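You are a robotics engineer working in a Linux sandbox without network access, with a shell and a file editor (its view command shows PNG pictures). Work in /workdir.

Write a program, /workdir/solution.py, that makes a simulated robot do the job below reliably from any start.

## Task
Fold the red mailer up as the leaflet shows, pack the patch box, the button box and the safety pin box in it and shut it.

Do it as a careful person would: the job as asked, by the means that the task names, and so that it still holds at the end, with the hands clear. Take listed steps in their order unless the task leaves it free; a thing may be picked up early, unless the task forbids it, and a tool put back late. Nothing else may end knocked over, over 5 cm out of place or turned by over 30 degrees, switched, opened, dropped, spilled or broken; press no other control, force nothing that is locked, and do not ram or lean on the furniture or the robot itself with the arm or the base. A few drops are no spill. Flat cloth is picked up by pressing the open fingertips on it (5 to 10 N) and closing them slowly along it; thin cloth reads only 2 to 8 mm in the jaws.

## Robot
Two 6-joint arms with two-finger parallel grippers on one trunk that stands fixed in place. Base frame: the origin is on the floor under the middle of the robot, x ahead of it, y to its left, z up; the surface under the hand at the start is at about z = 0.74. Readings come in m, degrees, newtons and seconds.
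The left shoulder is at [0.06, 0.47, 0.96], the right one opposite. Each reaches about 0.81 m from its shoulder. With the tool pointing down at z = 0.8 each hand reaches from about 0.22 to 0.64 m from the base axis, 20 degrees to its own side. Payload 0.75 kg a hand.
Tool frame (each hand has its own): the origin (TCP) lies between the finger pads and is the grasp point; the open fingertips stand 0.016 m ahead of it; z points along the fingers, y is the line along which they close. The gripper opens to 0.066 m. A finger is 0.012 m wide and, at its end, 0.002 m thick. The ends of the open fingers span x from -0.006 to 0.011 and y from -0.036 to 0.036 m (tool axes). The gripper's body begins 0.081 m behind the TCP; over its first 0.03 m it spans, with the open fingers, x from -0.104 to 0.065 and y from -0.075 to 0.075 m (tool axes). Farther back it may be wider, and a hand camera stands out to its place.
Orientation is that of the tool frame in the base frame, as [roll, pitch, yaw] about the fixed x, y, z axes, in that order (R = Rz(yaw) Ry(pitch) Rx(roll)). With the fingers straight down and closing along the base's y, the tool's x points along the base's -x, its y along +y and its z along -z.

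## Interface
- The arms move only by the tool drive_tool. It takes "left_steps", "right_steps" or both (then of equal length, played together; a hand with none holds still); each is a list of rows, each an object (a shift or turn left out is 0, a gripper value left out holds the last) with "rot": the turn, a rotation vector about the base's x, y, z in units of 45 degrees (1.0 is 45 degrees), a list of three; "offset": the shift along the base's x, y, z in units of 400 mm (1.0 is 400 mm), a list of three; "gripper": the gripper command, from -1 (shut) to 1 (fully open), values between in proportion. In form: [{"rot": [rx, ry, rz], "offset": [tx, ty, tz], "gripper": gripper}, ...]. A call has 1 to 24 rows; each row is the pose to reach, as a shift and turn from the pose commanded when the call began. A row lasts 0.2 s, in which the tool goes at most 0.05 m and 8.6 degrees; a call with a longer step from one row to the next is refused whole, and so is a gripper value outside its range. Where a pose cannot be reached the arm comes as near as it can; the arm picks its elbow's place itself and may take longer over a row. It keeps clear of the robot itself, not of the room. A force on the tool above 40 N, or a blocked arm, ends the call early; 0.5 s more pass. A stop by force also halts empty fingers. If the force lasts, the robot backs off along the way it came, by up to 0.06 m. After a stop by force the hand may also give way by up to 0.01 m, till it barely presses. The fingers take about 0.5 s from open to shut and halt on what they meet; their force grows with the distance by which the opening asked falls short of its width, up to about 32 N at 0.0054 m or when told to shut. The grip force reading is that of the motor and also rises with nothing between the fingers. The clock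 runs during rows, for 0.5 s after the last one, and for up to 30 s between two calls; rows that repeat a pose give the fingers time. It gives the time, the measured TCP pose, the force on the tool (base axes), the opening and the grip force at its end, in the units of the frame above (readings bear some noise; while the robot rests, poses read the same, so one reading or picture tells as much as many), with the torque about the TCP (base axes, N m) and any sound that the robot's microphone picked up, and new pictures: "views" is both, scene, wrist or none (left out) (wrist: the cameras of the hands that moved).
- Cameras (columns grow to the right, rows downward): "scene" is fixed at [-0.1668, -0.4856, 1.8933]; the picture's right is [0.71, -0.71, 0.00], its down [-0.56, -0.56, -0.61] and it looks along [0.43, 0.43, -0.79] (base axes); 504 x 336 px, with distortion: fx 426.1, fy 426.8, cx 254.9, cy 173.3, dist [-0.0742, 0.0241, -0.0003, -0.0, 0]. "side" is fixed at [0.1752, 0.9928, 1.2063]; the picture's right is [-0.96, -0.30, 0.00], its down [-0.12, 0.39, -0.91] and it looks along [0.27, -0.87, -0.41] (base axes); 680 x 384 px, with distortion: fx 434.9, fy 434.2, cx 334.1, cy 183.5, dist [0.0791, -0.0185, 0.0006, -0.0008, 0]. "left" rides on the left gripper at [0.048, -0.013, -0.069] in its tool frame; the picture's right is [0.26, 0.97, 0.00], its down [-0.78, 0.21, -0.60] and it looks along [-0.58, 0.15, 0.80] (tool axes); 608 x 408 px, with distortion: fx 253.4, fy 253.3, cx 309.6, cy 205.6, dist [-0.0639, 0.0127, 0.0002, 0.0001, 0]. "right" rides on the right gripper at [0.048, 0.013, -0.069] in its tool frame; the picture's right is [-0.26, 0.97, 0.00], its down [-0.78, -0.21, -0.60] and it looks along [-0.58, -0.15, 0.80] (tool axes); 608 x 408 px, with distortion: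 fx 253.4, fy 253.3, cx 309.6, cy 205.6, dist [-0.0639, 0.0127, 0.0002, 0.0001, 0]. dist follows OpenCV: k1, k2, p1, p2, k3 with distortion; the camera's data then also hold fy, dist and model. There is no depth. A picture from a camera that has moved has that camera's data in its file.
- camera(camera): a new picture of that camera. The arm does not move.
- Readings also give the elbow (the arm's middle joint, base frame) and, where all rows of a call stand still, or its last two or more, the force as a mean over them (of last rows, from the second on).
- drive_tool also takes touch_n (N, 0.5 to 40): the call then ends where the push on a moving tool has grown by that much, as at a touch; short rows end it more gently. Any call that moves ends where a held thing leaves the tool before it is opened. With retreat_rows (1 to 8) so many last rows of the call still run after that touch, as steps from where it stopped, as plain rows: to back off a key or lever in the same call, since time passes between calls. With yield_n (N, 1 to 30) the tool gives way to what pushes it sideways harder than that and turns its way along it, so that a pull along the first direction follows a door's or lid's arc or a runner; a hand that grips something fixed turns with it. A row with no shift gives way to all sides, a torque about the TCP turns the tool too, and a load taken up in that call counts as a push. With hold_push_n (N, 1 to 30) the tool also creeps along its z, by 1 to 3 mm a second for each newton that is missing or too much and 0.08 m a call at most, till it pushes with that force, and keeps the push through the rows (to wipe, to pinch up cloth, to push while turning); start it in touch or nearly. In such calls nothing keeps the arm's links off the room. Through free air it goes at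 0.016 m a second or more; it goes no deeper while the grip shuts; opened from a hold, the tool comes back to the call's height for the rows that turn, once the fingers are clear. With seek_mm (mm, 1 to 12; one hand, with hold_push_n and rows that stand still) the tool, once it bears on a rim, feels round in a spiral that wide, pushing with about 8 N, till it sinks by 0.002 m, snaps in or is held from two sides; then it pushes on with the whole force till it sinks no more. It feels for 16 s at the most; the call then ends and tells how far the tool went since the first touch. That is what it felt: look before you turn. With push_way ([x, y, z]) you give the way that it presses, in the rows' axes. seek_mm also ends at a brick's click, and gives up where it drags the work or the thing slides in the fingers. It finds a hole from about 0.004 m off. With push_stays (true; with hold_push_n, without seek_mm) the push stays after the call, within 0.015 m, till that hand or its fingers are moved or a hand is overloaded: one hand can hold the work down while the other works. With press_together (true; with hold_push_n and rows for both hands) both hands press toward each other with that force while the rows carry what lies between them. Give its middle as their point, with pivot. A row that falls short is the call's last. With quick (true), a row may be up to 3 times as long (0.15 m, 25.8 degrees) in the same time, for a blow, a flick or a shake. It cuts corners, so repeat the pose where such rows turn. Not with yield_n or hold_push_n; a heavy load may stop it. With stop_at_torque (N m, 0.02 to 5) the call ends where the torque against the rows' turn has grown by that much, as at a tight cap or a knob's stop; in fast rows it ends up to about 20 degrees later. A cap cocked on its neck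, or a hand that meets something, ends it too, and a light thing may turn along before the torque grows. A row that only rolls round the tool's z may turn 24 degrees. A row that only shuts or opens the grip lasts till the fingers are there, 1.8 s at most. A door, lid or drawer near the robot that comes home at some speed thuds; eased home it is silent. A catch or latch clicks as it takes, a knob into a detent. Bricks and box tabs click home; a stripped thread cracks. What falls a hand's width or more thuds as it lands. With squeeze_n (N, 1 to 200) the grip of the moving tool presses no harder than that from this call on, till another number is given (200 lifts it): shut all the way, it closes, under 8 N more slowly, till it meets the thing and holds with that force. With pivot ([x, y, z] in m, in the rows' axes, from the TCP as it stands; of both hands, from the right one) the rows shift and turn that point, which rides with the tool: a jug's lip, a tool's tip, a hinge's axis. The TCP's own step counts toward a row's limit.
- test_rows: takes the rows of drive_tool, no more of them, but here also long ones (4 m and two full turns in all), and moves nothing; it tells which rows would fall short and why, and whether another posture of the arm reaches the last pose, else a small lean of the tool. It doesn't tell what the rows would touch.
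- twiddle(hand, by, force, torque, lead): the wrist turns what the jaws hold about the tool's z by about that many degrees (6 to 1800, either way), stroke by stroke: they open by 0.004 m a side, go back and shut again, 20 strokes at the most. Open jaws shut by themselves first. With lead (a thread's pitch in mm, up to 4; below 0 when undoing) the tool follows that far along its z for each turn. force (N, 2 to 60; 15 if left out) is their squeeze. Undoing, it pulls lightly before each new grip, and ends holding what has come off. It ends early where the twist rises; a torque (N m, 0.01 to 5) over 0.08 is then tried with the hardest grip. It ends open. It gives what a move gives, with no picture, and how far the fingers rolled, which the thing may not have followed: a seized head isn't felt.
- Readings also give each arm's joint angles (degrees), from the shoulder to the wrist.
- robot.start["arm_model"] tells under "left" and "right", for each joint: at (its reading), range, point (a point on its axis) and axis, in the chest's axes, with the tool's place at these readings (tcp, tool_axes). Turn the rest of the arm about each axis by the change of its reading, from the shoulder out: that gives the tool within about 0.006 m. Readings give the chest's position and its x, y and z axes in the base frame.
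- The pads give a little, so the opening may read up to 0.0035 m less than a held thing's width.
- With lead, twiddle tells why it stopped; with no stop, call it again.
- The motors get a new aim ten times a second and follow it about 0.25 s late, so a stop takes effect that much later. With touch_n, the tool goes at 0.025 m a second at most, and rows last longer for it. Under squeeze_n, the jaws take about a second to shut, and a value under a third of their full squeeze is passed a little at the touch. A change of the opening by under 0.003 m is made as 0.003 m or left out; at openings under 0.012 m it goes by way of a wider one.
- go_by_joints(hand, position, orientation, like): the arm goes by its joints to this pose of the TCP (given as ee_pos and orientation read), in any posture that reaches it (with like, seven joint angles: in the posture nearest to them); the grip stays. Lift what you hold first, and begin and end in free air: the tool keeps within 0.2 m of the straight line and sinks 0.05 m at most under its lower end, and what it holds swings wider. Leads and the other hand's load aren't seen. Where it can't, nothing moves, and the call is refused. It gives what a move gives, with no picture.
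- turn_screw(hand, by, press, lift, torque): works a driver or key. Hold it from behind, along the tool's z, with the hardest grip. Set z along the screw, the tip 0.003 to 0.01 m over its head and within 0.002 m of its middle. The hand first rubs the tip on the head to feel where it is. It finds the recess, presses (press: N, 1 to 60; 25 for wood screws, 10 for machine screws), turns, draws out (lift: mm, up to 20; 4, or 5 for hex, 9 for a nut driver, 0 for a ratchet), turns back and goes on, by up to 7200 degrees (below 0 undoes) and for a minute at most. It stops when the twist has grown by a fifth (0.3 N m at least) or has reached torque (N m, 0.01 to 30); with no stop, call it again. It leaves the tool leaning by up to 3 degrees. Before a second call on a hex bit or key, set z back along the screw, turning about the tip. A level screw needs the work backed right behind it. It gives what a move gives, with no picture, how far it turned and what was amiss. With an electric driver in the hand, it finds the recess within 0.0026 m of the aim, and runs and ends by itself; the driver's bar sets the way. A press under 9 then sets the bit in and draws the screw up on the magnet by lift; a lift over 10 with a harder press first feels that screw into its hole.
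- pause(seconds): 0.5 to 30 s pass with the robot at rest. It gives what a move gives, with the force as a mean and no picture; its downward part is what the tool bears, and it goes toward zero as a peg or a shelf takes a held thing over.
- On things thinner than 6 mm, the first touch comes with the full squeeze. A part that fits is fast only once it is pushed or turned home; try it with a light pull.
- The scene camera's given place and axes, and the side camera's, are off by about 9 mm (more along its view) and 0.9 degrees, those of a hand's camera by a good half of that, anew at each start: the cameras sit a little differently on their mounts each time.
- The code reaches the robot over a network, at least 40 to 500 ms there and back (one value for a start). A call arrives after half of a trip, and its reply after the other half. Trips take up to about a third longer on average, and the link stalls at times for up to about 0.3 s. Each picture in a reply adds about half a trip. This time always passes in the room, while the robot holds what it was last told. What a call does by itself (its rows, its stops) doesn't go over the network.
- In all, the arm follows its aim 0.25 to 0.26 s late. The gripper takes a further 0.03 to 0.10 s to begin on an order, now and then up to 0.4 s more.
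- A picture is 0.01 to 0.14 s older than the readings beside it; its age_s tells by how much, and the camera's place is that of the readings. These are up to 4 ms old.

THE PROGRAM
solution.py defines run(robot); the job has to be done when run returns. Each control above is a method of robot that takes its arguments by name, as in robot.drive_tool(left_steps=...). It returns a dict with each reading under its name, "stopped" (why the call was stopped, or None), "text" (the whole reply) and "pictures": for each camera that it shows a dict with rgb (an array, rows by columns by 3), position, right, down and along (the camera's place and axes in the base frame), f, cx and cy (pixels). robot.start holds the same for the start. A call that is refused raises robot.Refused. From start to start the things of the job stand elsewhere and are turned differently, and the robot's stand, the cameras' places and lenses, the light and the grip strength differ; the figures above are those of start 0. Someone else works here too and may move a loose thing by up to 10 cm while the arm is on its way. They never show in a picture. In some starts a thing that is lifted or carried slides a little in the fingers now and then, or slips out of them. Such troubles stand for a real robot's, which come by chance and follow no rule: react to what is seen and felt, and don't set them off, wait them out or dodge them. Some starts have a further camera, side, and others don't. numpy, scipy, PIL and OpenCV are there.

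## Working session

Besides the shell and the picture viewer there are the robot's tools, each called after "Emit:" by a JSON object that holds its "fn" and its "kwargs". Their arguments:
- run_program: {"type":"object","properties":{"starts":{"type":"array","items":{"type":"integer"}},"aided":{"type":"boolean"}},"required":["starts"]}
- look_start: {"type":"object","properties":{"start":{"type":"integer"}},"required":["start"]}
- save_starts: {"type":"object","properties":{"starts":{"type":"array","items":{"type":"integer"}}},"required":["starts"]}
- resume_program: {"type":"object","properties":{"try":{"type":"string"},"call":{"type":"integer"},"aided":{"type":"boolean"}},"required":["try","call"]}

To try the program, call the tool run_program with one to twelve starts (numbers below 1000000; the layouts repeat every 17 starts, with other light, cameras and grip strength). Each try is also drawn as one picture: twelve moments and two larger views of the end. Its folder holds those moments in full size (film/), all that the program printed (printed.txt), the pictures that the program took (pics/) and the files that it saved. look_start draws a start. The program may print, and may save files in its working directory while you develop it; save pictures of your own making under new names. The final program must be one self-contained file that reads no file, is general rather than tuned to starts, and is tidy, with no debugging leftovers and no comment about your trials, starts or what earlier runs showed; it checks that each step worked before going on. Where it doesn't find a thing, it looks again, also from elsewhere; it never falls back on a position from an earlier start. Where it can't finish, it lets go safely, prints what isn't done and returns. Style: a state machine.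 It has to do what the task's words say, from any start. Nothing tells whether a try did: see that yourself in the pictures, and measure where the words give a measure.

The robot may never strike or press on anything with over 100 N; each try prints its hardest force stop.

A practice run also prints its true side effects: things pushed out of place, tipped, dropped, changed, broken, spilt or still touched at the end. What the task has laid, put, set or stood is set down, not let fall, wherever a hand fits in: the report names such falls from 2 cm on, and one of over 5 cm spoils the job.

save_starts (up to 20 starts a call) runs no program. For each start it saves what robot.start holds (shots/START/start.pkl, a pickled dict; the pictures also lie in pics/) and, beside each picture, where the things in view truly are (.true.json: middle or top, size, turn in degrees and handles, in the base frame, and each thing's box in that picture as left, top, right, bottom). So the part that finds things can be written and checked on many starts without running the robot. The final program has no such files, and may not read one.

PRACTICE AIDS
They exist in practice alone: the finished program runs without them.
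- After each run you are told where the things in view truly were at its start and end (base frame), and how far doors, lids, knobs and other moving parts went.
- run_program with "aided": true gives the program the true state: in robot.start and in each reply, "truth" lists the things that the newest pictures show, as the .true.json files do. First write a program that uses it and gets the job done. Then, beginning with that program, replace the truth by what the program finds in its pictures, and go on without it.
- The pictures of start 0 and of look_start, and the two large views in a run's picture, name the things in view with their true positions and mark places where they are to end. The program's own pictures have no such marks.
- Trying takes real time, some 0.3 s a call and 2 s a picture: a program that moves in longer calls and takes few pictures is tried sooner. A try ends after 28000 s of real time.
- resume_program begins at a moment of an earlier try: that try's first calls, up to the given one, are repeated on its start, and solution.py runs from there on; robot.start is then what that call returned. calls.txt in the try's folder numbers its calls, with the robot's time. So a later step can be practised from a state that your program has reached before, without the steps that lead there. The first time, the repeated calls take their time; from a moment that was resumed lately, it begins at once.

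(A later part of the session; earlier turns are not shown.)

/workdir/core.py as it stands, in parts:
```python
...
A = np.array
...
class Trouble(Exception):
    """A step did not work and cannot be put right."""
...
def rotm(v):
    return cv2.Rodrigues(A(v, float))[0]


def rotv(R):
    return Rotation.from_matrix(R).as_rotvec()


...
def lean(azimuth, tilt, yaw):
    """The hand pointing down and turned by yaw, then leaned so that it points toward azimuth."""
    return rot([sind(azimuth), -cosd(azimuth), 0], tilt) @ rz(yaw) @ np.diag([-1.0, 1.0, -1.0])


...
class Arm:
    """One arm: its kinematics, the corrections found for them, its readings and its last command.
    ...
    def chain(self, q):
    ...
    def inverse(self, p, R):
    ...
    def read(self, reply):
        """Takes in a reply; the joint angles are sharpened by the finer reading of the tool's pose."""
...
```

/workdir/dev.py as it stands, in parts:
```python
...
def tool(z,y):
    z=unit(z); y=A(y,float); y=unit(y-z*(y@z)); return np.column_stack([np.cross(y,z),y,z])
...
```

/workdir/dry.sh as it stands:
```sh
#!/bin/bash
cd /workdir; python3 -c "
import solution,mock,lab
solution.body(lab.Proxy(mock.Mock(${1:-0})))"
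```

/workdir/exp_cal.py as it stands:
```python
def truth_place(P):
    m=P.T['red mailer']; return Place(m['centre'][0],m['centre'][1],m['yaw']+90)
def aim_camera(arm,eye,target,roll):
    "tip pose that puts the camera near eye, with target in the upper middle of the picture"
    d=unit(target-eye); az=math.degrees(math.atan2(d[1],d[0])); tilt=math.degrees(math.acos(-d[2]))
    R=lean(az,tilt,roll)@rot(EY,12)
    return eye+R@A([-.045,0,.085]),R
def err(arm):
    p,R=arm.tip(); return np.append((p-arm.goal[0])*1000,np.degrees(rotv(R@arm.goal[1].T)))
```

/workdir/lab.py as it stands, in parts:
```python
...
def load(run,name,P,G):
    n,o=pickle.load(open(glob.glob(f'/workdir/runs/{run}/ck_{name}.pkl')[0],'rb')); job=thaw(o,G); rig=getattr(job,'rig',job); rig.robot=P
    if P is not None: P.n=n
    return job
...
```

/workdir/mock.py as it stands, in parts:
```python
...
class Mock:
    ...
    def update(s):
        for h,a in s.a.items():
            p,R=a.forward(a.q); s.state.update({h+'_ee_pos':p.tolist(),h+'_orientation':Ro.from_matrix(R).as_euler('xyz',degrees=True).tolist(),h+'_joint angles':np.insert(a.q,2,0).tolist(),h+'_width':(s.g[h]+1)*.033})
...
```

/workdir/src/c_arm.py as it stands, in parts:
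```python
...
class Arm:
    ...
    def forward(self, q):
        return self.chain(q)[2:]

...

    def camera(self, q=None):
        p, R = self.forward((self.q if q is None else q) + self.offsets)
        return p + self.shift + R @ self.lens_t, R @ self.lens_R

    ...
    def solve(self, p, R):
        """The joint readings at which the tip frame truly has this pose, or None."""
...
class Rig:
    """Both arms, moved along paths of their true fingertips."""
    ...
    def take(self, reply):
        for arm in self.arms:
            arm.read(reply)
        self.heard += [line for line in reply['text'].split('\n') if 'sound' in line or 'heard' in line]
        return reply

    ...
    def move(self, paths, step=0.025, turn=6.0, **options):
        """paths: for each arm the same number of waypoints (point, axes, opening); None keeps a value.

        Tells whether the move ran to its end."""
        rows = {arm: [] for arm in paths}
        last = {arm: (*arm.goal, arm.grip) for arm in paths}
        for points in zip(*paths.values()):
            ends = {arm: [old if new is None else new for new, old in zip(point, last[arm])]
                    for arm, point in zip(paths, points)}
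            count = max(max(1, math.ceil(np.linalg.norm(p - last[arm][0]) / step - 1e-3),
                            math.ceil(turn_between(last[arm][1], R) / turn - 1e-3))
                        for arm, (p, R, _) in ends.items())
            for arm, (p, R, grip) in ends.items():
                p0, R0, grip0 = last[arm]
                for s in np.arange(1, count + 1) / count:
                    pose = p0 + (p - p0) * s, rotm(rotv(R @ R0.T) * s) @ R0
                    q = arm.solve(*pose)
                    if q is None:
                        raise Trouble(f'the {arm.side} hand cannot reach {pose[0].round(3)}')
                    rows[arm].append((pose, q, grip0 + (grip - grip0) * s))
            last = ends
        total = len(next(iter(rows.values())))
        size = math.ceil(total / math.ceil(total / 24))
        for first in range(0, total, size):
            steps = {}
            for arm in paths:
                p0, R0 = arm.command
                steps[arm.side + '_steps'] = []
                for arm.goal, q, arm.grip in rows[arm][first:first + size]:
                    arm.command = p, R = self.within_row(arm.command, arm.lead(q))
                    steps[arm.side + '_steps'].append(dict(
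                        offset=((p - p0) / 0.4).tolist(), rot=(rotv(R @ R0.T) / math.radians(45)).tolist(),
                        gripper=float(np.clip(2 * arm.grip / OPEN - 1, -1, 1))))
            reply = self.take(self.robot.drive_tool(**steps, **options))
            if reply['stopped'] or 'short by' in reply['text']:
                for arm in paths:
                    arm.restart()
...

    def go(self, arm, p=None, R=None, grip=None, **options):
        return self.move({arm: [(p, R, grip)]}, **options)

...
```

```bash
cd /workdir; cat > t8.py <<'E'
from core import *
import pickle,sys
np.set_printoptions(precision=2,suppress=True,linewidth=170)
L=pickle.load(open('runs/005_start0/log.pkl','rb'))
d=[np.array(b['r']['left_ee_pos'])-a['r']['left_ee_pos'] for a,b in zip(L[1:150],L[2:150]) if a['name']==b['name']=='drive' and np.allclose(a['cmd']['left'][0],b['cmd']['left'][0])]
print('creep after move',np.std(d,0)*1000)
L=pickle.load(open('runs/007_start0/log.pkl','rb')); st=pickle.load(open('shots/0/start.pkl','rb'))
a=Arm('left',st); cmd=a.command; qp=a.q.copy(); qcp=qp
for l in L[1:34]:
    if l['name']!='drive_tool': print(); continue
    rows=l['kw'].get('left_steps')
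    if rows:
        cmd=(cmd[0]+A(rows[-1]['offset'])*.4,rotm(A(rows[-1]['rot'])*np.pi/4)@cmd[1]); qc=a.inverse(*cmd); a.read(l['r'])
        print(len(rows),'dcmd',qc-qcp,'dq',a.q-qp,'q-c',a.q-qc); qp=a.q.copy(); qcp=qc
E
python3 t8.py
```

```text
creep after move [0.67 0.65 0.48]
14 dcmd [  9.19  37.96  -7.28 -22.06  -6.23 -62.8 ] dq [  8.6   37.33  -6.79 -20.87  -5.59 -63.46] q-c [-0.59 -0.63  0.49  1.19  0.64 -0.66]
1 dcmd [ 0.3  -2.35  0.01 -0.66 -0.22  1.76] dq [ 0.3   0.07 -0.11 -0.7  -0.3   1.26] q-c [-0.6   1.79  0.38  1.15  0.56 -1.16]
1 dcmd [ 0.06 -0.37  1.13 -0.05  0.03 -1.01] dq [ 0.07 -0.58  0.63 -0.2  -0.25 -0.46] q-c [-0.59  1.59 -0.13  0.99  0.28 -0.62]
1 dcmd [-0.    2.12 -1.4   0.96  0.92  1.13] dq [ 0.13 -0.01 -0.64  0.56  0.62  0.78] q-c [-0.46 -0.54  0.63  0.6  -0.02 -0.97]

16 dcmd [-44.16 -20.56  13.19  43.61  -4.5   27.87] dq [-43.8  -18.79  12.7   43.12  -4.49  28.72] q-c [-0.1   1.22  0.14  0.11 -0.01 -0.12]
1 dcmd [ 0.48  2.68 -1.63 -1.53  1.6  -1.24] dq [ 0.16  0.61 -0.63 -1.07  1.08 -0.8 ] q-c [-0.42 -0.85  1.14  0.56 -0.53  0.32]

15 dcmd [ 14.51 -23.8   17.87 -15.38 -15.91 -67.59] dq [ 14.19 -21.21  15.71 -14.77 -13.67 -68.49] q-c [-0.74  1.74 -1.02  1.17  1.7  -0.58]
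1 dcmd [ 0.18 -0.31  0.77 -0.3  -1.13  1.95] dq [ 0.21 -0.39  0.8  -0.38 -1.09  1.3 ] q-c [-0.71  1.67 -0.99  1.1   1.74 -1.24]

10 dcmd [  7.67  36.36 -31.38  -3.62  19.69  59.34] dq [  7.97  33.8  -29.1   -4.15  17.41  60.  ] q-c [-0.41 -0.9   1.29  0.57 -0.53 -0.58]
1 dcmd [-0.55  0.44 -0.96 -1.13  0.91 -1.38] dq [-0.27  0.66 -1.23 -0.81  1.18 -0.78] q-c [-0.13 -0.68  1.03  0.89 -0.26  0.02]
1 dcmd [ 0.55 -2.11 -0.04  1.17 -0.01  0.99] dq [ 0.4   0.02 -0.05  0.63  0.03  0.68] q-c [-0.28  1.46  1.01  0.35 -0.22 -0.29]
1 dcmd [-0.66 -0.13  1.13 -0.97 -0.79 -1.29] dq [-0.55 -0.11  0.48 -0.36 -0.43 -0.9 ] q-c [-0.18  1.48  0.36  0.96  0.14  0.09]

8 dcmd [ 28.91 -16.62  12.11 -21.06  -0.23  62.26] dq [ 29.01 -16.9   12.49 -21.9   -0.87  61.56] q-c [-0.08  1.2   0.74  0.12 -0.5  -0.61]
1 dcmd [-0.63  2.08  1.24  1.98  0.07  0.19] dq [-0.32 -0.02  0.43  1.53  0.18  0.54] q-c [ 0.24 -0.9  -0.07 -0.33 -0.38 -0.27]
1 dcmd [ 0.51  0.08 -1.22 -0.94 -0.81 -1.14] dq [ 0.24  0.25 -0.48 -0.62 -0.19 -0.63] q-c [-0.03 -0.74  0.67 -0.01  0.24  0.24]
1 dcmd [-0.57 -2.18  1.24  1.25  0.79  1.12] dq [-0.4  -0.27  0.53  0.9   0.06  0.37] q-c [ 0.14  1.17 -0.04 -0.36 -0.49 -0.51]

8 dcmd [-26.75  -0.26  -5.53  22.12   0.02   8.09] dq [-26.34  -2.12  -4.77  21.67   0.42   8.73] q-c [ 0.55 -0.69  0.72 -0.81 -0.09  0.13]
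1 dcmd [-0.1  -2.14 -0.06 -0.87 -1.03 -1.44] dq [-0.31 -0.11 -0.2  -0.4  -0.68 -0.96] q-c [ 0.35  1.33  0.59 -0.34  0.26  0.62]
1 dcmd [ 0.59 -0.03  1.17  1.09  0.96  1.08] dq [ 0.46 -0.23  0.53  0.7   0.3   0.72] q-c [ 0.22  1.13 -0.04 -0.74 -0.4   0.26]
1 dcmd [-0.65  2.22 -1.34 -1.13 -0.01 -1.26] dq [-0.37  0.35 -0.41 -0.77  0.   -0.74] q-c [ 0.5  -0.74  0.89 -0.37 -0.39  0.78]

12 dcmd [ -3.53   4.54   3.25  -0.18  -4.64 -75.72] dq [ -4.28   4.8    2.29   0.84  -3.86 -76.49] q-c [-0.25 -0.48 -0.07  0.65  0.39  0.  ]
1 dcmd [ 1.1  -2.28 -1.17 -0.51 -0.08  1.75] dq [ 0.62 -0.35 -0.34 -0.35 -0.19  1.17] q-c [-0.72  1.45  0.77  0.8   0.28 -0.58]
1 dcmd [ 0.16 -0.02  1.24 -0.2   0.81 -0.94] dq [ 0.22 -0.08  0.14 -0.25  0.54 -0.55] q-c [-0.67  1.39 -0.33  0.75  0.01 -0.19]
1 dcmd [-0.02  2.1   0.11 -0.01 -1.08  1.27] dq [ 0.08  0.    0.3  -0.08 -0.6   1.07] q-c [-0.57 -0.7  -0.14  0.68  0.49 -0.39]

4 dcmd [  8.49 -25.72  31.63  -8.89 -26.5    3.74] dq [  8.26 -24.19  31.04  -7.9  -25.8    2.42] q-c [-0.81  0.82 -0.73  1.66  1.19 -1.72]
1 dcmd [-0.54  2.46  0.36 -0.34 -0.55  0.21] dq [ 0.09  0.61  0.71 -0.9  -0.78  0.71] q-c [-0.18 -1.03 -0.38  1.1   0.96 -1.21]
```

```bash
cd /workdir; python3 - <<'E'
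s=open('src/c_arm.py').read()
s=s.replace("""        total = len(next(iter(rows.values())))
""","""        for arm in paths:
            rows[arm] += self.eased(arm, rows[arm])
        total = len(next(iter(rows.values())))
""") if 0 else s
s=s.replace("""        for points in zip(*paths.values()):
""","""        legs = list(zip(*paths.values()))
        for leg, points in enumerate(legs, 1):
""").replace("""            for arm, (p, R, grip) in ends.items():
                p0, R0, grip0 = last[arm]
                for s in np.arange(1, count + 1) / count:
""","""            shares = np.arange(1, count + 1) / count
            if leg == len(legs):
                shares = np.append(shares[:-1], 1 - A([0.45, 0.15, 0]) / count)
            for arm, (p, R, grip) in ends.items():
                p0, R0, grip0 = last[arm]
                for s in shares:
""")
s=s.replace("""    def go(self, arm,""","""    def jump(self, arm, p, R):
        \"\"\"Goes by the joints through free air; afterwards the commanded pose is known exactly.\"\"\"
        q = arm.solve(p, R)
        if q is None:
            raise Trouble(f'the {arm.side} hand cannot reach {p.round(3)}')
        arm.command = tool, axes = arm.forward(q)
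        self.take(self.robot.go_by_joints(
            hand=arm.side, position=tool.tolist(), like=np.insert(q, 2, 0).tolist(),
            orientation=Rotation.from_matrix(axes).as_euler('xyz', degrees=True).tolist()))
        arm.goal, arm.aim, arm.way, arm.bias = (p, R), arm.q.copy(), np.zeros(6), np.zeros(6)

    def go(self, arm,""")
open('src/c_arm.py','w').write(s)
s=open('mock.py').read()
s=s.replace("    def camera(","""    def go_by_joints(s,hand,position,orientation,like=None):
        a=s.a[hand]; a.command=(np.array(position),Ro.from_euler('xyz',orientation,degrees=True).as_matrix()); a.q=a.inverse(*a.command); s.update(); return dict(s.state)
    def camera(""")
open('mock.py','w').write(s)
E
cat exp_cal.py - <<'E' | ./mk.sh
def body(P):
    rig=Rig(P); L,Rr=rig.arms; rng=np.random.default_rng(0); D=[]
    rig.jump(L,A([.36,.25,.92]),lean(-40,20,-30)); print(P.log[-1]['r']['text']); rig.jump(Rr,A([.36,-.25,.92]),lean(40,20,30))
    for k in range(90):
        way={}
        for arm in rig.arms:
            s=-arm.sign
            while 1:
                if k%3==0: p=A([rng.uniform(.3,.5),s*rng.uniform(.13,.3),rng.uniform(.83,.95)]); R=lean(-s*rng.uniform(-30,140),rng.uniform(0,50),-s*rng.uniform(-30,120))
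                else: sc=rng.choice([.003,.01,.03]); p=arm.goal[0]+rng.normal(size=3)*sc; R=rotm(rng.normal(size=3)*sc*2)@arm.goal[1]
                qs=[arm.solve(arm.goal[0]+(p-arm.goal[0])*t,rotm(rotv(R@arm.goal[1].T)*t)@arm.goal[1]) for t in np.linspace(0,1,8)]
                if all(q is not None and q[4]>18 and q[1]<66 and abs(q[5])<150 and abs(q[3])<120 for q in qs) and p[2]>.81 and s*p[1]>.12 and p[0]<.52 and p[0]>.28: break
            way[arm]=[(p,R,None)]
        rig.move(way); D.append([(a.solve(*a.goal),a.way.copy(),a.inverse(*a.command),a.q.copy(),err(a)) for a in rig.arms])
    import pickle; pickle.dump(D,open('D.pkl','wb'))
    for i in (0,1): print(np.std([d[i][4] for d in D],0),np.mean([d[i][4] for d in D],0))
E
./dry.sh | tail -5 | cut -c1-200; rm -f D.pkl
```

```text
right_elbow: [0.1561, -0.285, 1.184]
chest position: [-0.0002, -0.0001, 0.96]
chest axes: [[1.0, 0.0, 0.0], [0.0, 1.0, 0.0], [0.0, 0.0, 1.0]]
[0. 0. 0. 0. 0. 0.] [-0. -0. -0.  0.  0. -0.]
[0. 0. 0. 0. 0. 0.] [-0. -0. -0. -0.  0.  0.]
```

Emit:
{"fn": "run_program", "kwargs": {"starts": [3]}}

```text
start 3: the program ran to its end; ended at 215 s after 93 calls; force stops 0; side effects: none; picture: runs/008_start3/film.png
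truly, at the start (base frame, m): red mailer middle [0.415, 0.36, 0.741], turned -83.0 degrees; patch box middle [0.443, -0.029, 0.748], turned -79.0 degrees; red mailer inside top [0.419, 0.36, 0.743], turned -83.0 degrees; button box middle [0.324, -0.013, 0.748], turned -103.0 degrees; safety pin box middle [0.529, -0.011, 0.748], turned -102.0 degrees; red mailer right inner wall middle [0.441, 0.147, 0.741], turned to 0.0 degrees (shut 90.0, open 0.0); red mailer right front ear middle [0.336, 0.228, 0.741], turned to -0.0 degrees (shut 90.0, open 0.0); red mailer right wall top middle [0.436, 0.186, 0.741], turned to 0.0 degrees (shut 90.0, open 0.0); red mailer right outer wall middle [0.431, 0.226, 0.741], turned to -0.0 degrees (shut 90.0, open 0.0); red mailer front wall middle [0.321, 0.348, 0.741], turned to 0.0 degrees (shut 90.0, open 0.0); red mailer right back ear middle [0.523, 0.25, 0.741], turned to 0.0 degrees (shut 90.0, open 0.0); red mailer left front ear middle [0.307, 0.469, 0.741], turned to -0.0 degrees (shut 90.0, open 0.0); red mailer back wall middle [0.51, 0.371, 0.741], turned to -0.0 degrees (shut 90.0, open 0.0); red mailer left outer wall middle [0.399, 0.494, 0.741], turned to -0.0 degrees (shut 90.0, open 0.0)
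truly, at the end (base frame, m): red mailer middle [0.415, 0.36, 0.741], turned -83.0 degrees; patch box middle [0.443, -0.029, 0.748], turned -79.0 degrees; red mailer inside top [0.419, 0.36, 0.743], turned -83.0 degrees; button box middle [0.324, -0.013, 0.748], turned -103.0 degrees; safety pin box middle [0.529, -0.011, 0.748], turned -102.0 degrees; red mailer right wall top middle [0.436, 0.186, 0.741], turned to 0.0 degrees (shut 90.0, open 0.0); red mailer right outer wall middle [0.431, 0.226, 0.741], turned to -0.0 degrees (shut 90.0, open 0.0); red mailer right inner wall middle [0.441, 0.147, 0.741], turned to 0.0 degrees (shut 90.0, open 0.0); red mailer right back ear middle [0.523, 0.25, 0.741], turned to 0.0 degrees (shut 90.0, open 0.0); red mailer right front ear middle [0.336, 0.228, 0.741], turned to -0.0 degrees (shut 90.0, open 0.0); red mailer right lid wing middle [0.617, 0.269, 0.741], turned to 0.0 degrees (shut 90.0, open 0.0); red mailer back wall middle [0.51, 0.371, 0.741], turned to -0.0 degrees (shut 90.0, open 0.0); red mailer front wall middle [0.321, 0.348, 0.741], turned to 0.0 degrees (shut 90.0, open 0.0); red mailer lid middle [0.603, 0.382, 0.741], turned to -0.0 degrees (shut 90.0, open 0.0); mailer leaflet middle [0.737, -0.063, 0.873], turned -86.0 degrees; red mailer left back ear middle [0.494, 0.491, 0.741], turned to 0.0 degrees (shut 90.0, open 0.0)
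truly, parts that move: red mailer right inner wall turns from 90 (shut) to 0 (open) degrees: 0 at the start, 0 to 0 on the way, 0 at the end; red mailer right front ear turns from 90 (shut) to 0 (open) degrees: -0 at the start, -0 to -0 on the way, -0 at the end; red mailer right wall top turns from 90 (shut) to 0 (open) degrees: 0 at the start, 0 to 0 on the way, 0 at the end; red mailer right outer wall turns from 90 (shut) to 0 (open) degrees: -0 at the start, -0 to -0 on the way, -0 at the end; red mailer front wall turns from 90 (shut) to 0 (open) degrees: 0 at the start, 0 to 0 on the way, 0 at the end; red mailer right back ear turns from 90 (shut) to 0 (open) degrees: 0 at the start, 0 to 0 on the way, 0 at the end; red mailer left front ear turns from 90 (shut) to 0 (open) degrees: -0 at the start, -0 to -0 on the way, -0 at the end; red mailer back wall turns from 90 (shut) to 0 (open) degrees: -0 at the start, -0 to -0 on the way, -0 at the end
```

```bash
cd /workdir; grep -v -e ^right_ -e chest runs/008*/out.txt; cat > t9.py <<'E'
from core import *
import pickle,sys,glob
np.set_printoptions(precision=2,suppress=True,linewidth=170)
st=pickle.load(open('shots/0/start.pkl','rb'))
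def grav(a,q):
    pts,ax,p,R=a.chain(q)
    ms=[(0.8,pts[1]+(pts[2]-pts[1])*.7,2),(.32,pts[2]+(pts[3]-pts[2])*.35,3),(.42,pts[2]+(pts[3]-pts[2])*.85,4),(.115,pts[3]+R[:,2]*.045,5),(.6,p+R@A([-.02,0,-.1]),6)]
    return A([sum(ax[j]@np.cross(c-pts[j],[0,0,-9.81*m]) for m,c,k in ms if k>j) for j in range(6)])
for f in glob.glob(f'runs/{sys.argv[1]}*/D.pkl'):
  D=pickle.load(open(f,'rb'))
  for i,h in enumerate(['left','right']):
    a=Arm(h,st); qd,way,qc,q,e=[A([d[i][k] for d in D]) for k in range(5)]; G=A([grav(a,x) for x in q]); big=np.arange(len(D))%3==0
    for j in range(6):
        X=np.column_stack([way[:,j],way[:,j]*abs(G[:,j]),G[:,j],np.ones(len(D))]); y=(q-qc)[:,j]; x=np.linalg.solve(X.T@X+np.eye(4)*1e-2,X.T@y); r=y-X@x
        print(h,j,x,'resid big %.2f small %.2f'%(r[big].std(),r[~big].std()),'raw %.2f'%(q-qd)[:,j].std(),'G %.2f±%.2f'%(G[:,j].mean(),G[:,j].std()))
E
python3 t9.py 008
```

```text
time_s: 2.0
left_ee_pos: [0.3591, 0.2508, 0.9365]
left_orientation: [-176.4, 19.2, 150.5]
left_contact_force: [0.5, -0.6, 1.5]
left_wrist_torque: [0.03, 0.09, -0.03]
left_width: 0.0659
left_grip_force: 0.1
left_joint angles: [35.4, -4.1, 0.0, 121.6, 2.4, 43.1, 3.8]
left_elbow: [0.0911, 0.448, 1.2629]
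[1.1 1.2 2.5 0.4 0.4 0.3] [ -2.9   2.  -11.    0.9   1.2  -0.1]
[1.1 1.1 2.  0.3 0.3 0.3] [ -3.   -2.  -10.4  -0.8   1.2   0. ]
real time 149 s
left 0 [-0.17  0.    0.    0.01] resid big 0.08 small 0.09 raw 0.10 G 0.00±0.00
left 1 [-0.5  -0.08  0.16  0.28] resid big 0.13 small 0.14 raw 0.23 G 6.16±1.18
left 2 [-0.54  0.03  0.04  0.17] resid big 0.17 small 0.17 raw 0.19 G 3.16±0.26
left 3 [-0.18  0.05  0.69  0.01] resid big 0.17 small 0.17 raw 0.31 G -0.07±0.21
left 4 [-0.2   0.11  0.39  0.01] resid big 0.21 small 0.18 raw 0.26 G 0.06±0.16
left 5 [-0.17 -1.42 -1.07 -0.04] resid big 0.24 small 0.23 raw 0.34 G -0.00±0.03
right 0 [-0.2   0.    0.    0.02] resid big 0.10 small 0.10 raw 0.10 G 0.00±0.00
right 1 [-0.44 -0.1   0.16  0.27] resid big 0.11 small 0.13 raw 0.22 G 5.99±1.11
right 2 [-0.02 -0.12  0.13 -0.12] resid big 0.14 small 0.16 raw 0.20 G 3.07±0.25
right 3 [-0.21 -0.08  0.68 -0.02] resid big 0.28 small 0.21 raw 0.30 G -0.12±0.17
right 4 [-0.22 -0.23  0.38 -0.02] resid big 0.18 small 0.17 raw 0.21 G 0.05±0.14
right 5 [-0.23 -1.36 -1.73  0.04] resid big 0.28 small 0.29 raw 0.35 G 0.01±0.03
```

```bash
cd /workdir && ls && wc -l src/*.py *.py
```

```text
__pycache__
core.py
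dev.py
dry.sh
exp_cal.py
kin.py
lab.py
lib0.py
mk.sh
mock.py
pics
runs
sheet.py
shots
solution.py
src
start0
t1.py
t2.py
t3.py
t4.py
t5.py
t6.py
t7.py
t8.py
t9.py
up.py
v
vis.py
   124 src/a_geometry.py
   160 src/b_vision.py
   254 src/c_arm.py
   538 core.py
   110 dev.py
     9 exp_cal.py
    13 kin.py
    54 lab.py
    16 lib0.py
    27 mock.py
    18 sheet.py
   567 solution.py
    19 t1.py
    20 t2.py
    21 t3.py
    22 t4.py
    21 t5.py
    15 t6.py
    32 t7.py
    14 t8.py
    15 t9.py
    11 up.py
   133 vis.py
  2213 total
```

```bash
cd /workdir && cat src/a_geometry.py src/b_vision.py
```

```text
"""Folds a roll-end mailer, packs three small boxes into it and shuts it.

Lengths are in metres and angles in degrees, except in the mailer's own frame, which is in
millimetres: X from the front wall toward the lid, Y to the left, Z up from the table.
"""
import math

import cv2
import numpy as np
from scipy.optimize import least_squares
from scipy.spatial.transform import Rotation

A = np.array
EX, EY, EZ = np.eye(3)
TABLE = 0.74
CARD = 0.003


class Trouble(Exception):
    """A step did not work and cannot be put right."""


def unit(v):
    v = A(v, float)
    return v / np.linalg.norm(v)


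def rotm(v):
    return cv2.Rodrigues(A(v, float))[0]


def rotv(R):
    return Rotation.from_matrix(R).as_rotvec()


def rot(axis, deg):
    return rotm(unit(axis) * math.radians(deg))


def rz(deg):
    return rot(EZ, deg)


def cosd(a):
    return math.cos(math.radians(a))


def sind(a):
    return math.sin(math.radians(a))


def turn_between(R0, R1):
    return math.degrees(np.linalg.norm(rotv(R1 @ R0.T)))


def lean(azimuth, tilt, yaw):
    """The hand pointing down and turned by yaw, then leaned so that it points toward azimuth."""
    return rot([sind(azimuth), -cosd(azimuth), 0], tilt) @ rz(yaw) @ np.diag([-1.0, 1.0, -1.0])


def arc(cx, cy, r, a0, a1):
    return [(cx + r * cosd(a), cy + r * sind(a)) for a in np.linspace(a0, a1, 5)]


def make_panels():
    """name: (parent, point on the crease, its axis, outline), all as the blank lies flat."""
    panels = {}

    def add(name, parent, pivot, axis, outline):
        poly = A(outline, float) / 1000
        if cv2.contourArea(poly.astype('float32'), True) < 0:
            poly = poly[::-1]
        panels[name] = (parent, A([*pivot, 1.5]) / 1000, A(axis, float), poly)

    add('base', None, (0, 0), EZ, [(-59, -98.3), (59, -98.3), (59, 98.3), (-59, 98.3)])
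    add('front', 'base', (-59, 0), EY,
        [(-59, -95), (-59, 95), (-132, 95)] + arc(-132, 0, 10, 90, -90) + [(-132, -95)])
    add('back', 'base', (59, 0), -EY, [(59, -95), (59, 95), (132.2, 95), (132.2, -95)])
    add('lid', 'back', (132.2, 0), -EY, [(132.2, -87.2), (132.2, 87.2), (247, 87.2), (247, -87.2)])
    add('tuck', 'lid', (247, 0), -EY,
        [(247, -82.3), (247, 82.3)] + arc(294.7, 64.3, 18, 90, 0) + arc(294.7, -64.3, 18, 0, -90))
    ear = [(62, 95), (130, 95), (127.5, 125), (114, 149.8), (62, 149.8)]
    wing = [(134, 87.2), (239.5, 87.2), (217, 151), (183, 151), (170, 142), (159.7, 133),
            (147.7, 119.4), (138.3, 104)]
    for side, s in (('l', 1), ('r', -1)):
        for name, parent, y, k, outline in (
                ('fe', 'front', 95, -1, ear), ('be', 'back', 95, 1, ear), ('w', 'lid', 87.2, 1, wing),
                ('o', 'base', 98.3, 1, [(-60.2, 98.3), (60.2, 98.3), (60.2, 171.3), (-60.2, 171.3)]),
                ('t', side + 'o', 171.3, 1, [(-57, 171.3), (57, 171.3), (57, 178.2), (-57, 178.2)]),
                ('i', side + 't', 178.2, 1, [(-56, 178.2), (56, 178.2), (53.2, 248.5), (-53.2, 248.5)])):
            add(side + name, parent, (0, s * y), s * EX, [(k * u, s * v) for u, v in outline])
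    return panels


PANELS = make_panels()


def panel_frames(angles):
    """name: (R, t), which take a panel from the flat blank to its place at these crease angles."""
    frames = {}
    for name, (parent, pivot, axis, _) in PANELS.items():
        if parent is None:
            frames[name] = (np.eye(3), np.zeros(3))
        else:
            R = rot(axis, angles.get(name, 0.0))
            Rp, tp = frames[parent]
            frames[name] = (Rp @ R, tp + Rp @ (pivot - R @ pivot))
    return frames


class Place:
    """Where the mailer's base lies on the table."""

    def __init__(self, x, y, yaw):
        self.x, self.y, self.yaw = x, y, yaw
        self.R, self.t = rz(yaw), A([x, y, TABLE])

    def at(self, *mm):
        return self.t + self.R @ np.ravel(mm) / 1000

    def local(self, p):
        return (A(p) - self.t) @ self.R * 1000


class View:
    """A picture with its lens and the place of its camera."""

    def __init__(self, picture):
        self.rgb = picture['rgb'].astype('float32')
        f = picture['f']
        self.K = A([[f, 0, picture['cx']], [0, picture.get('fy', f), picture['cy']], [0, 0, 1]])
        self.dist = A(picture.get('dist', [0] * 5), float)
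        u, _, v = np.linalg.svd(np.column_stack([picture[k] for k in ('right', 'down', 'along')]))
        self.R, self.t = u @ v, A(picture['position'], float)

    def pixel(self, Q):
        """Pixels of points that are given in the camera's frame."""
        z = np.maximum(Q[..., 2], 1e-3)
        x, y = Q[..., 0] / z, Q[..., 1] / z
        k1, k2, p1, p2, k3 = self.dist
        r2 = np.minimum(x * x + y * y, 2.5)
        g = 1 + r2 * (k1 + r2 * (k2 + r2 * k3))
        u = x * g + 2 * p1 * x * y + p2 * (r2 + 2 * x * x)
        v = y * g + p1 * (r2 + 2 * y * y) + 2 * p2 * x * y
        return np.stack([self.K[0, 0] * u + self.K[0, 2], self.K[1, 1] * v + self.K[1, 2]], -1)

    def project(self, P):
        return self.pixel((P - self.t) @ self.R)

    def inside(self, uv, margin=4):
        h, w = self.rgb.shape[:2]
        return ((uv[..., 0] > margin) & (uv[..., 0] < w - 1 - margin)
                & (uv[..., 1] > margin) & (uv[..., 1] < h - 1 - margin))

    def sample(self, uv):
        uv = uv.astype('float32')
        return cv2.remap(self.rgb, uv[..., 0], uv[..., 1], cv2.INTER_LINEAR)

    def normals(self, Q, along, outward):
        """Unit normals in the picture of edges that run along `along` through the points Q."""
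        uv = self.pixel(Q)
        d = self.pixel(Q + along * 1e-4) - uv
        n = np.column_stack([d[:, 1], -d[:, 0]]) / (np.linalg.norm(d, axis=1, keepdims=True) + 1e-12)
        return uv, n * np.where(np.sum((self.pixel(Q + outward * 1e-4) - uv) * n, 1) < 0, -1, 1)[:, None]

    def gradients(self, Q, n):
        """How far the pixels move along n when the points Q move by a metre along each axis."""
        uv = self.pixel(Q)
        return np.stack([np.sum((self.pixel(Q + e * 1e-5) - uv) * n, 1) / 1e-5 for e in np.eye(3)], 1)


def redness(c):
    return (c[..., 0] - c[..., 1]) / (c[..., 0] + c[..., 1] + 6)


def is_table(c):
    return (redness(c) < -0.02) & (c[..., 1] > 30) & (c[..., 1] > 0.97 * c[..., 2])


def card_on_table(c):
    """Rates each step of the profiles c as a change from card to table."""
    red, table = redness(c), is_table(c)
    ok = (red[:, :-14] > 0.17) & (red[:, 2:-12] > 0.17) & table[:, 12:-2] & table[:, 14:]
    return np.where(ok, red[:, 5:-9] - red[:, 9:-5], -9), c[..., 0] - c[..., 1]


def finger_on_light(c):
    """Rates each step of the profiles c as a change from a dark finger to something lighter."""
    v = c.max(2)
    dark, light = np.maximum(v[:, :-14], v[:, 2:-12]), np.minimum(v[:, 12:-2], v[:, 14:])
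    ok = (dark < 70) & (light > 1.6 * dark + 12)
    return np.where(ok, (v[:, 9:-5] - v[:, 5:-9]) / (light + 5) - 0.1, -9), -v


def find_edges(view, uv, n, reach, rate):
    """Looks along the normals n for the edge that `rate` describes; gives its pixels and which are found."""
    steps = np.arange(-reach - 4, reach + 4.01, 0.5)
    score, level = rate(view.sample(uv[:, None] + n[:, None] * steps[None, :, None]))
    score = score - 0.003 * abs(steps[7:-7])
    rows, k = np.arange(len(uv)), score.argmax(1)
    window = level[rows[:, None], k[:, None] + np.arange(15)]
    high, low = window[:, :3].mean(1, keepdims=True), window[:, -3:].mean(1, keepdims=True)
    share = np.clip((window - low) / np.maximum(high - low, 1), -0.2, 1.2)
    found = uv + n * (steps[k + 7] + (share.sum(1) - 7.5) * 0.5)[:, None]
    return found, (score[rows, k] > 0) & view.inside(found)


def fit_pose(view, R, t, edges, rate, reaches, slack):
    """Fits the pose (R, t) of a rigid thing in the camera's frame to its edges in the picture."""
    R0, t0 = R, t
    for reach in reaches:
        P, along, outward = edges(-R.T @ t)
        Q = P @ R.T + t
        uv, n = view.normals(Q, along @ R.T, outward @ R.T)
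        found, good = find_edges(view, uv, n, reach, rate)
        good &= (Q[:, 2] > 0.02) & view.inside(uv)
        if good.sum() < 15:
            return None
        P, n, found = P[good], n[good], found[good]
        for _ in range(6):
            Q = P @ R.T + t
            miss = np.sum((found - view.pixel(Q)) * n, 1)
            G = view.gradients(Q, n)
            J = np.hstack([G, np.cross(Q, G)])
            scale = max(0.5, min(reach / 2, 1.5 * np.median(abs(miss))))
            weight = 1 / (1 + (miss / scale) ** 2)
            info = J.T @ (J * weight[:, None])
            gone = np.append(t - R @ R0.T @ t0, rotv(R @ R0.T))
            prior = (2 * scale / np.repeat(slack, 3)) ** 2
            x = np.linalg.solve(info + np.diag(prior), J.T @ (weight * miss) - prior * gone)
            R, t = rotm(x[3:]) @ R, rotm(x[3:]) @ t + x[:3]
    return dict(R=R, t=t, info=info, hits=int((abs(miss) < 1).sum()), found=len(miss))


def make_rim():
    """Points on the outline of the flat blank and their outward normals."""
    shapes = [(p[3] * 1e4).astype('float32') for p in PANELS.values()]
    points, normals = [], []
    for name, (_, _, _, poly) in PANELS.items():
        for a, b in zip(poly, np.roll(poly, -1, 0)):
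            length, d = np.linalg.norm(b - a), unit(b - a)
            out, count = A([d[1], -d[0]]), int(length / 0.004) - 1
            for s in np.linspace(0.004, length - 0.004, count) if count > 1 else [length / 2]:
                p = a + d * s
                covered = any(cv2.pointPolygonTest(shape, tuple((p + out * e) * 1e4), False) >= 0
                              for shape in shapes for e in (0.002, 0.007))
                tab = name in ('li', 'ri') and abs(out[1]) > 0.9 and 0.016 < abs(p[0]) < 0.046
                if not covered and not tab:
                    points.append([*p, 0])
                    normals.append([*out, 0])
    return A(points), A(normals)


RIM, RIM_NORMALS = make_rim()


def blank_edges(eye):
    facing = np.sum((eye - RIM) * RIM_NORMALS, 1) > 0
    return RIM + np.where(facing, CARD / 2, CARD)[:, None] * EZ, np.cross(EZ, RIM_NORMALS), RIM_NORMALS


def fit_blank(view, place):
    """The pose of the flat blank in the camera's frame, if enough of its outline is seen."""
    fit = fit_pose(view, view.R.T @ place.R, view.R.T @ (place.t - view.t), blank_edges, card_on_table,
                   (40, 25, 14, 8, 4, 3), (0.04, 0.15))
    return fit if fit and fit['hits'] > 70 and fit['hits'] > 0.85 * fit['found'] else None


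def finger_edges(width):
    """The edges of both fingertips that the hand's camera sees, in the frame of the tips."""
    points, along, outward = [], [], []
    for s in (1, -1):
        mirror = A([1, s, 1])
        for start, d, steps in (([4.86, 2.29, 0], [0.205, 0.415, -1], np.linspace(3, 25, 12)),
                                ([-4.86, 0, 0], [-0.357, 0.097, -1], np.linspace(3, 25, 12)),
                                ([-4.86, 0, 0], [1, 0, 0], np.linspace(1.5, 8.2, 10))):
            for k in steps:
                p = A(start) + A(d) * k
                points.append((p / 1000 + EY * width / 2) * mirror)
                along.append(A(d) * mirror)
                outward.append(unit(p - [0, 2, -8]) * mirror)
    return A(points), A(along), A(outward)
```

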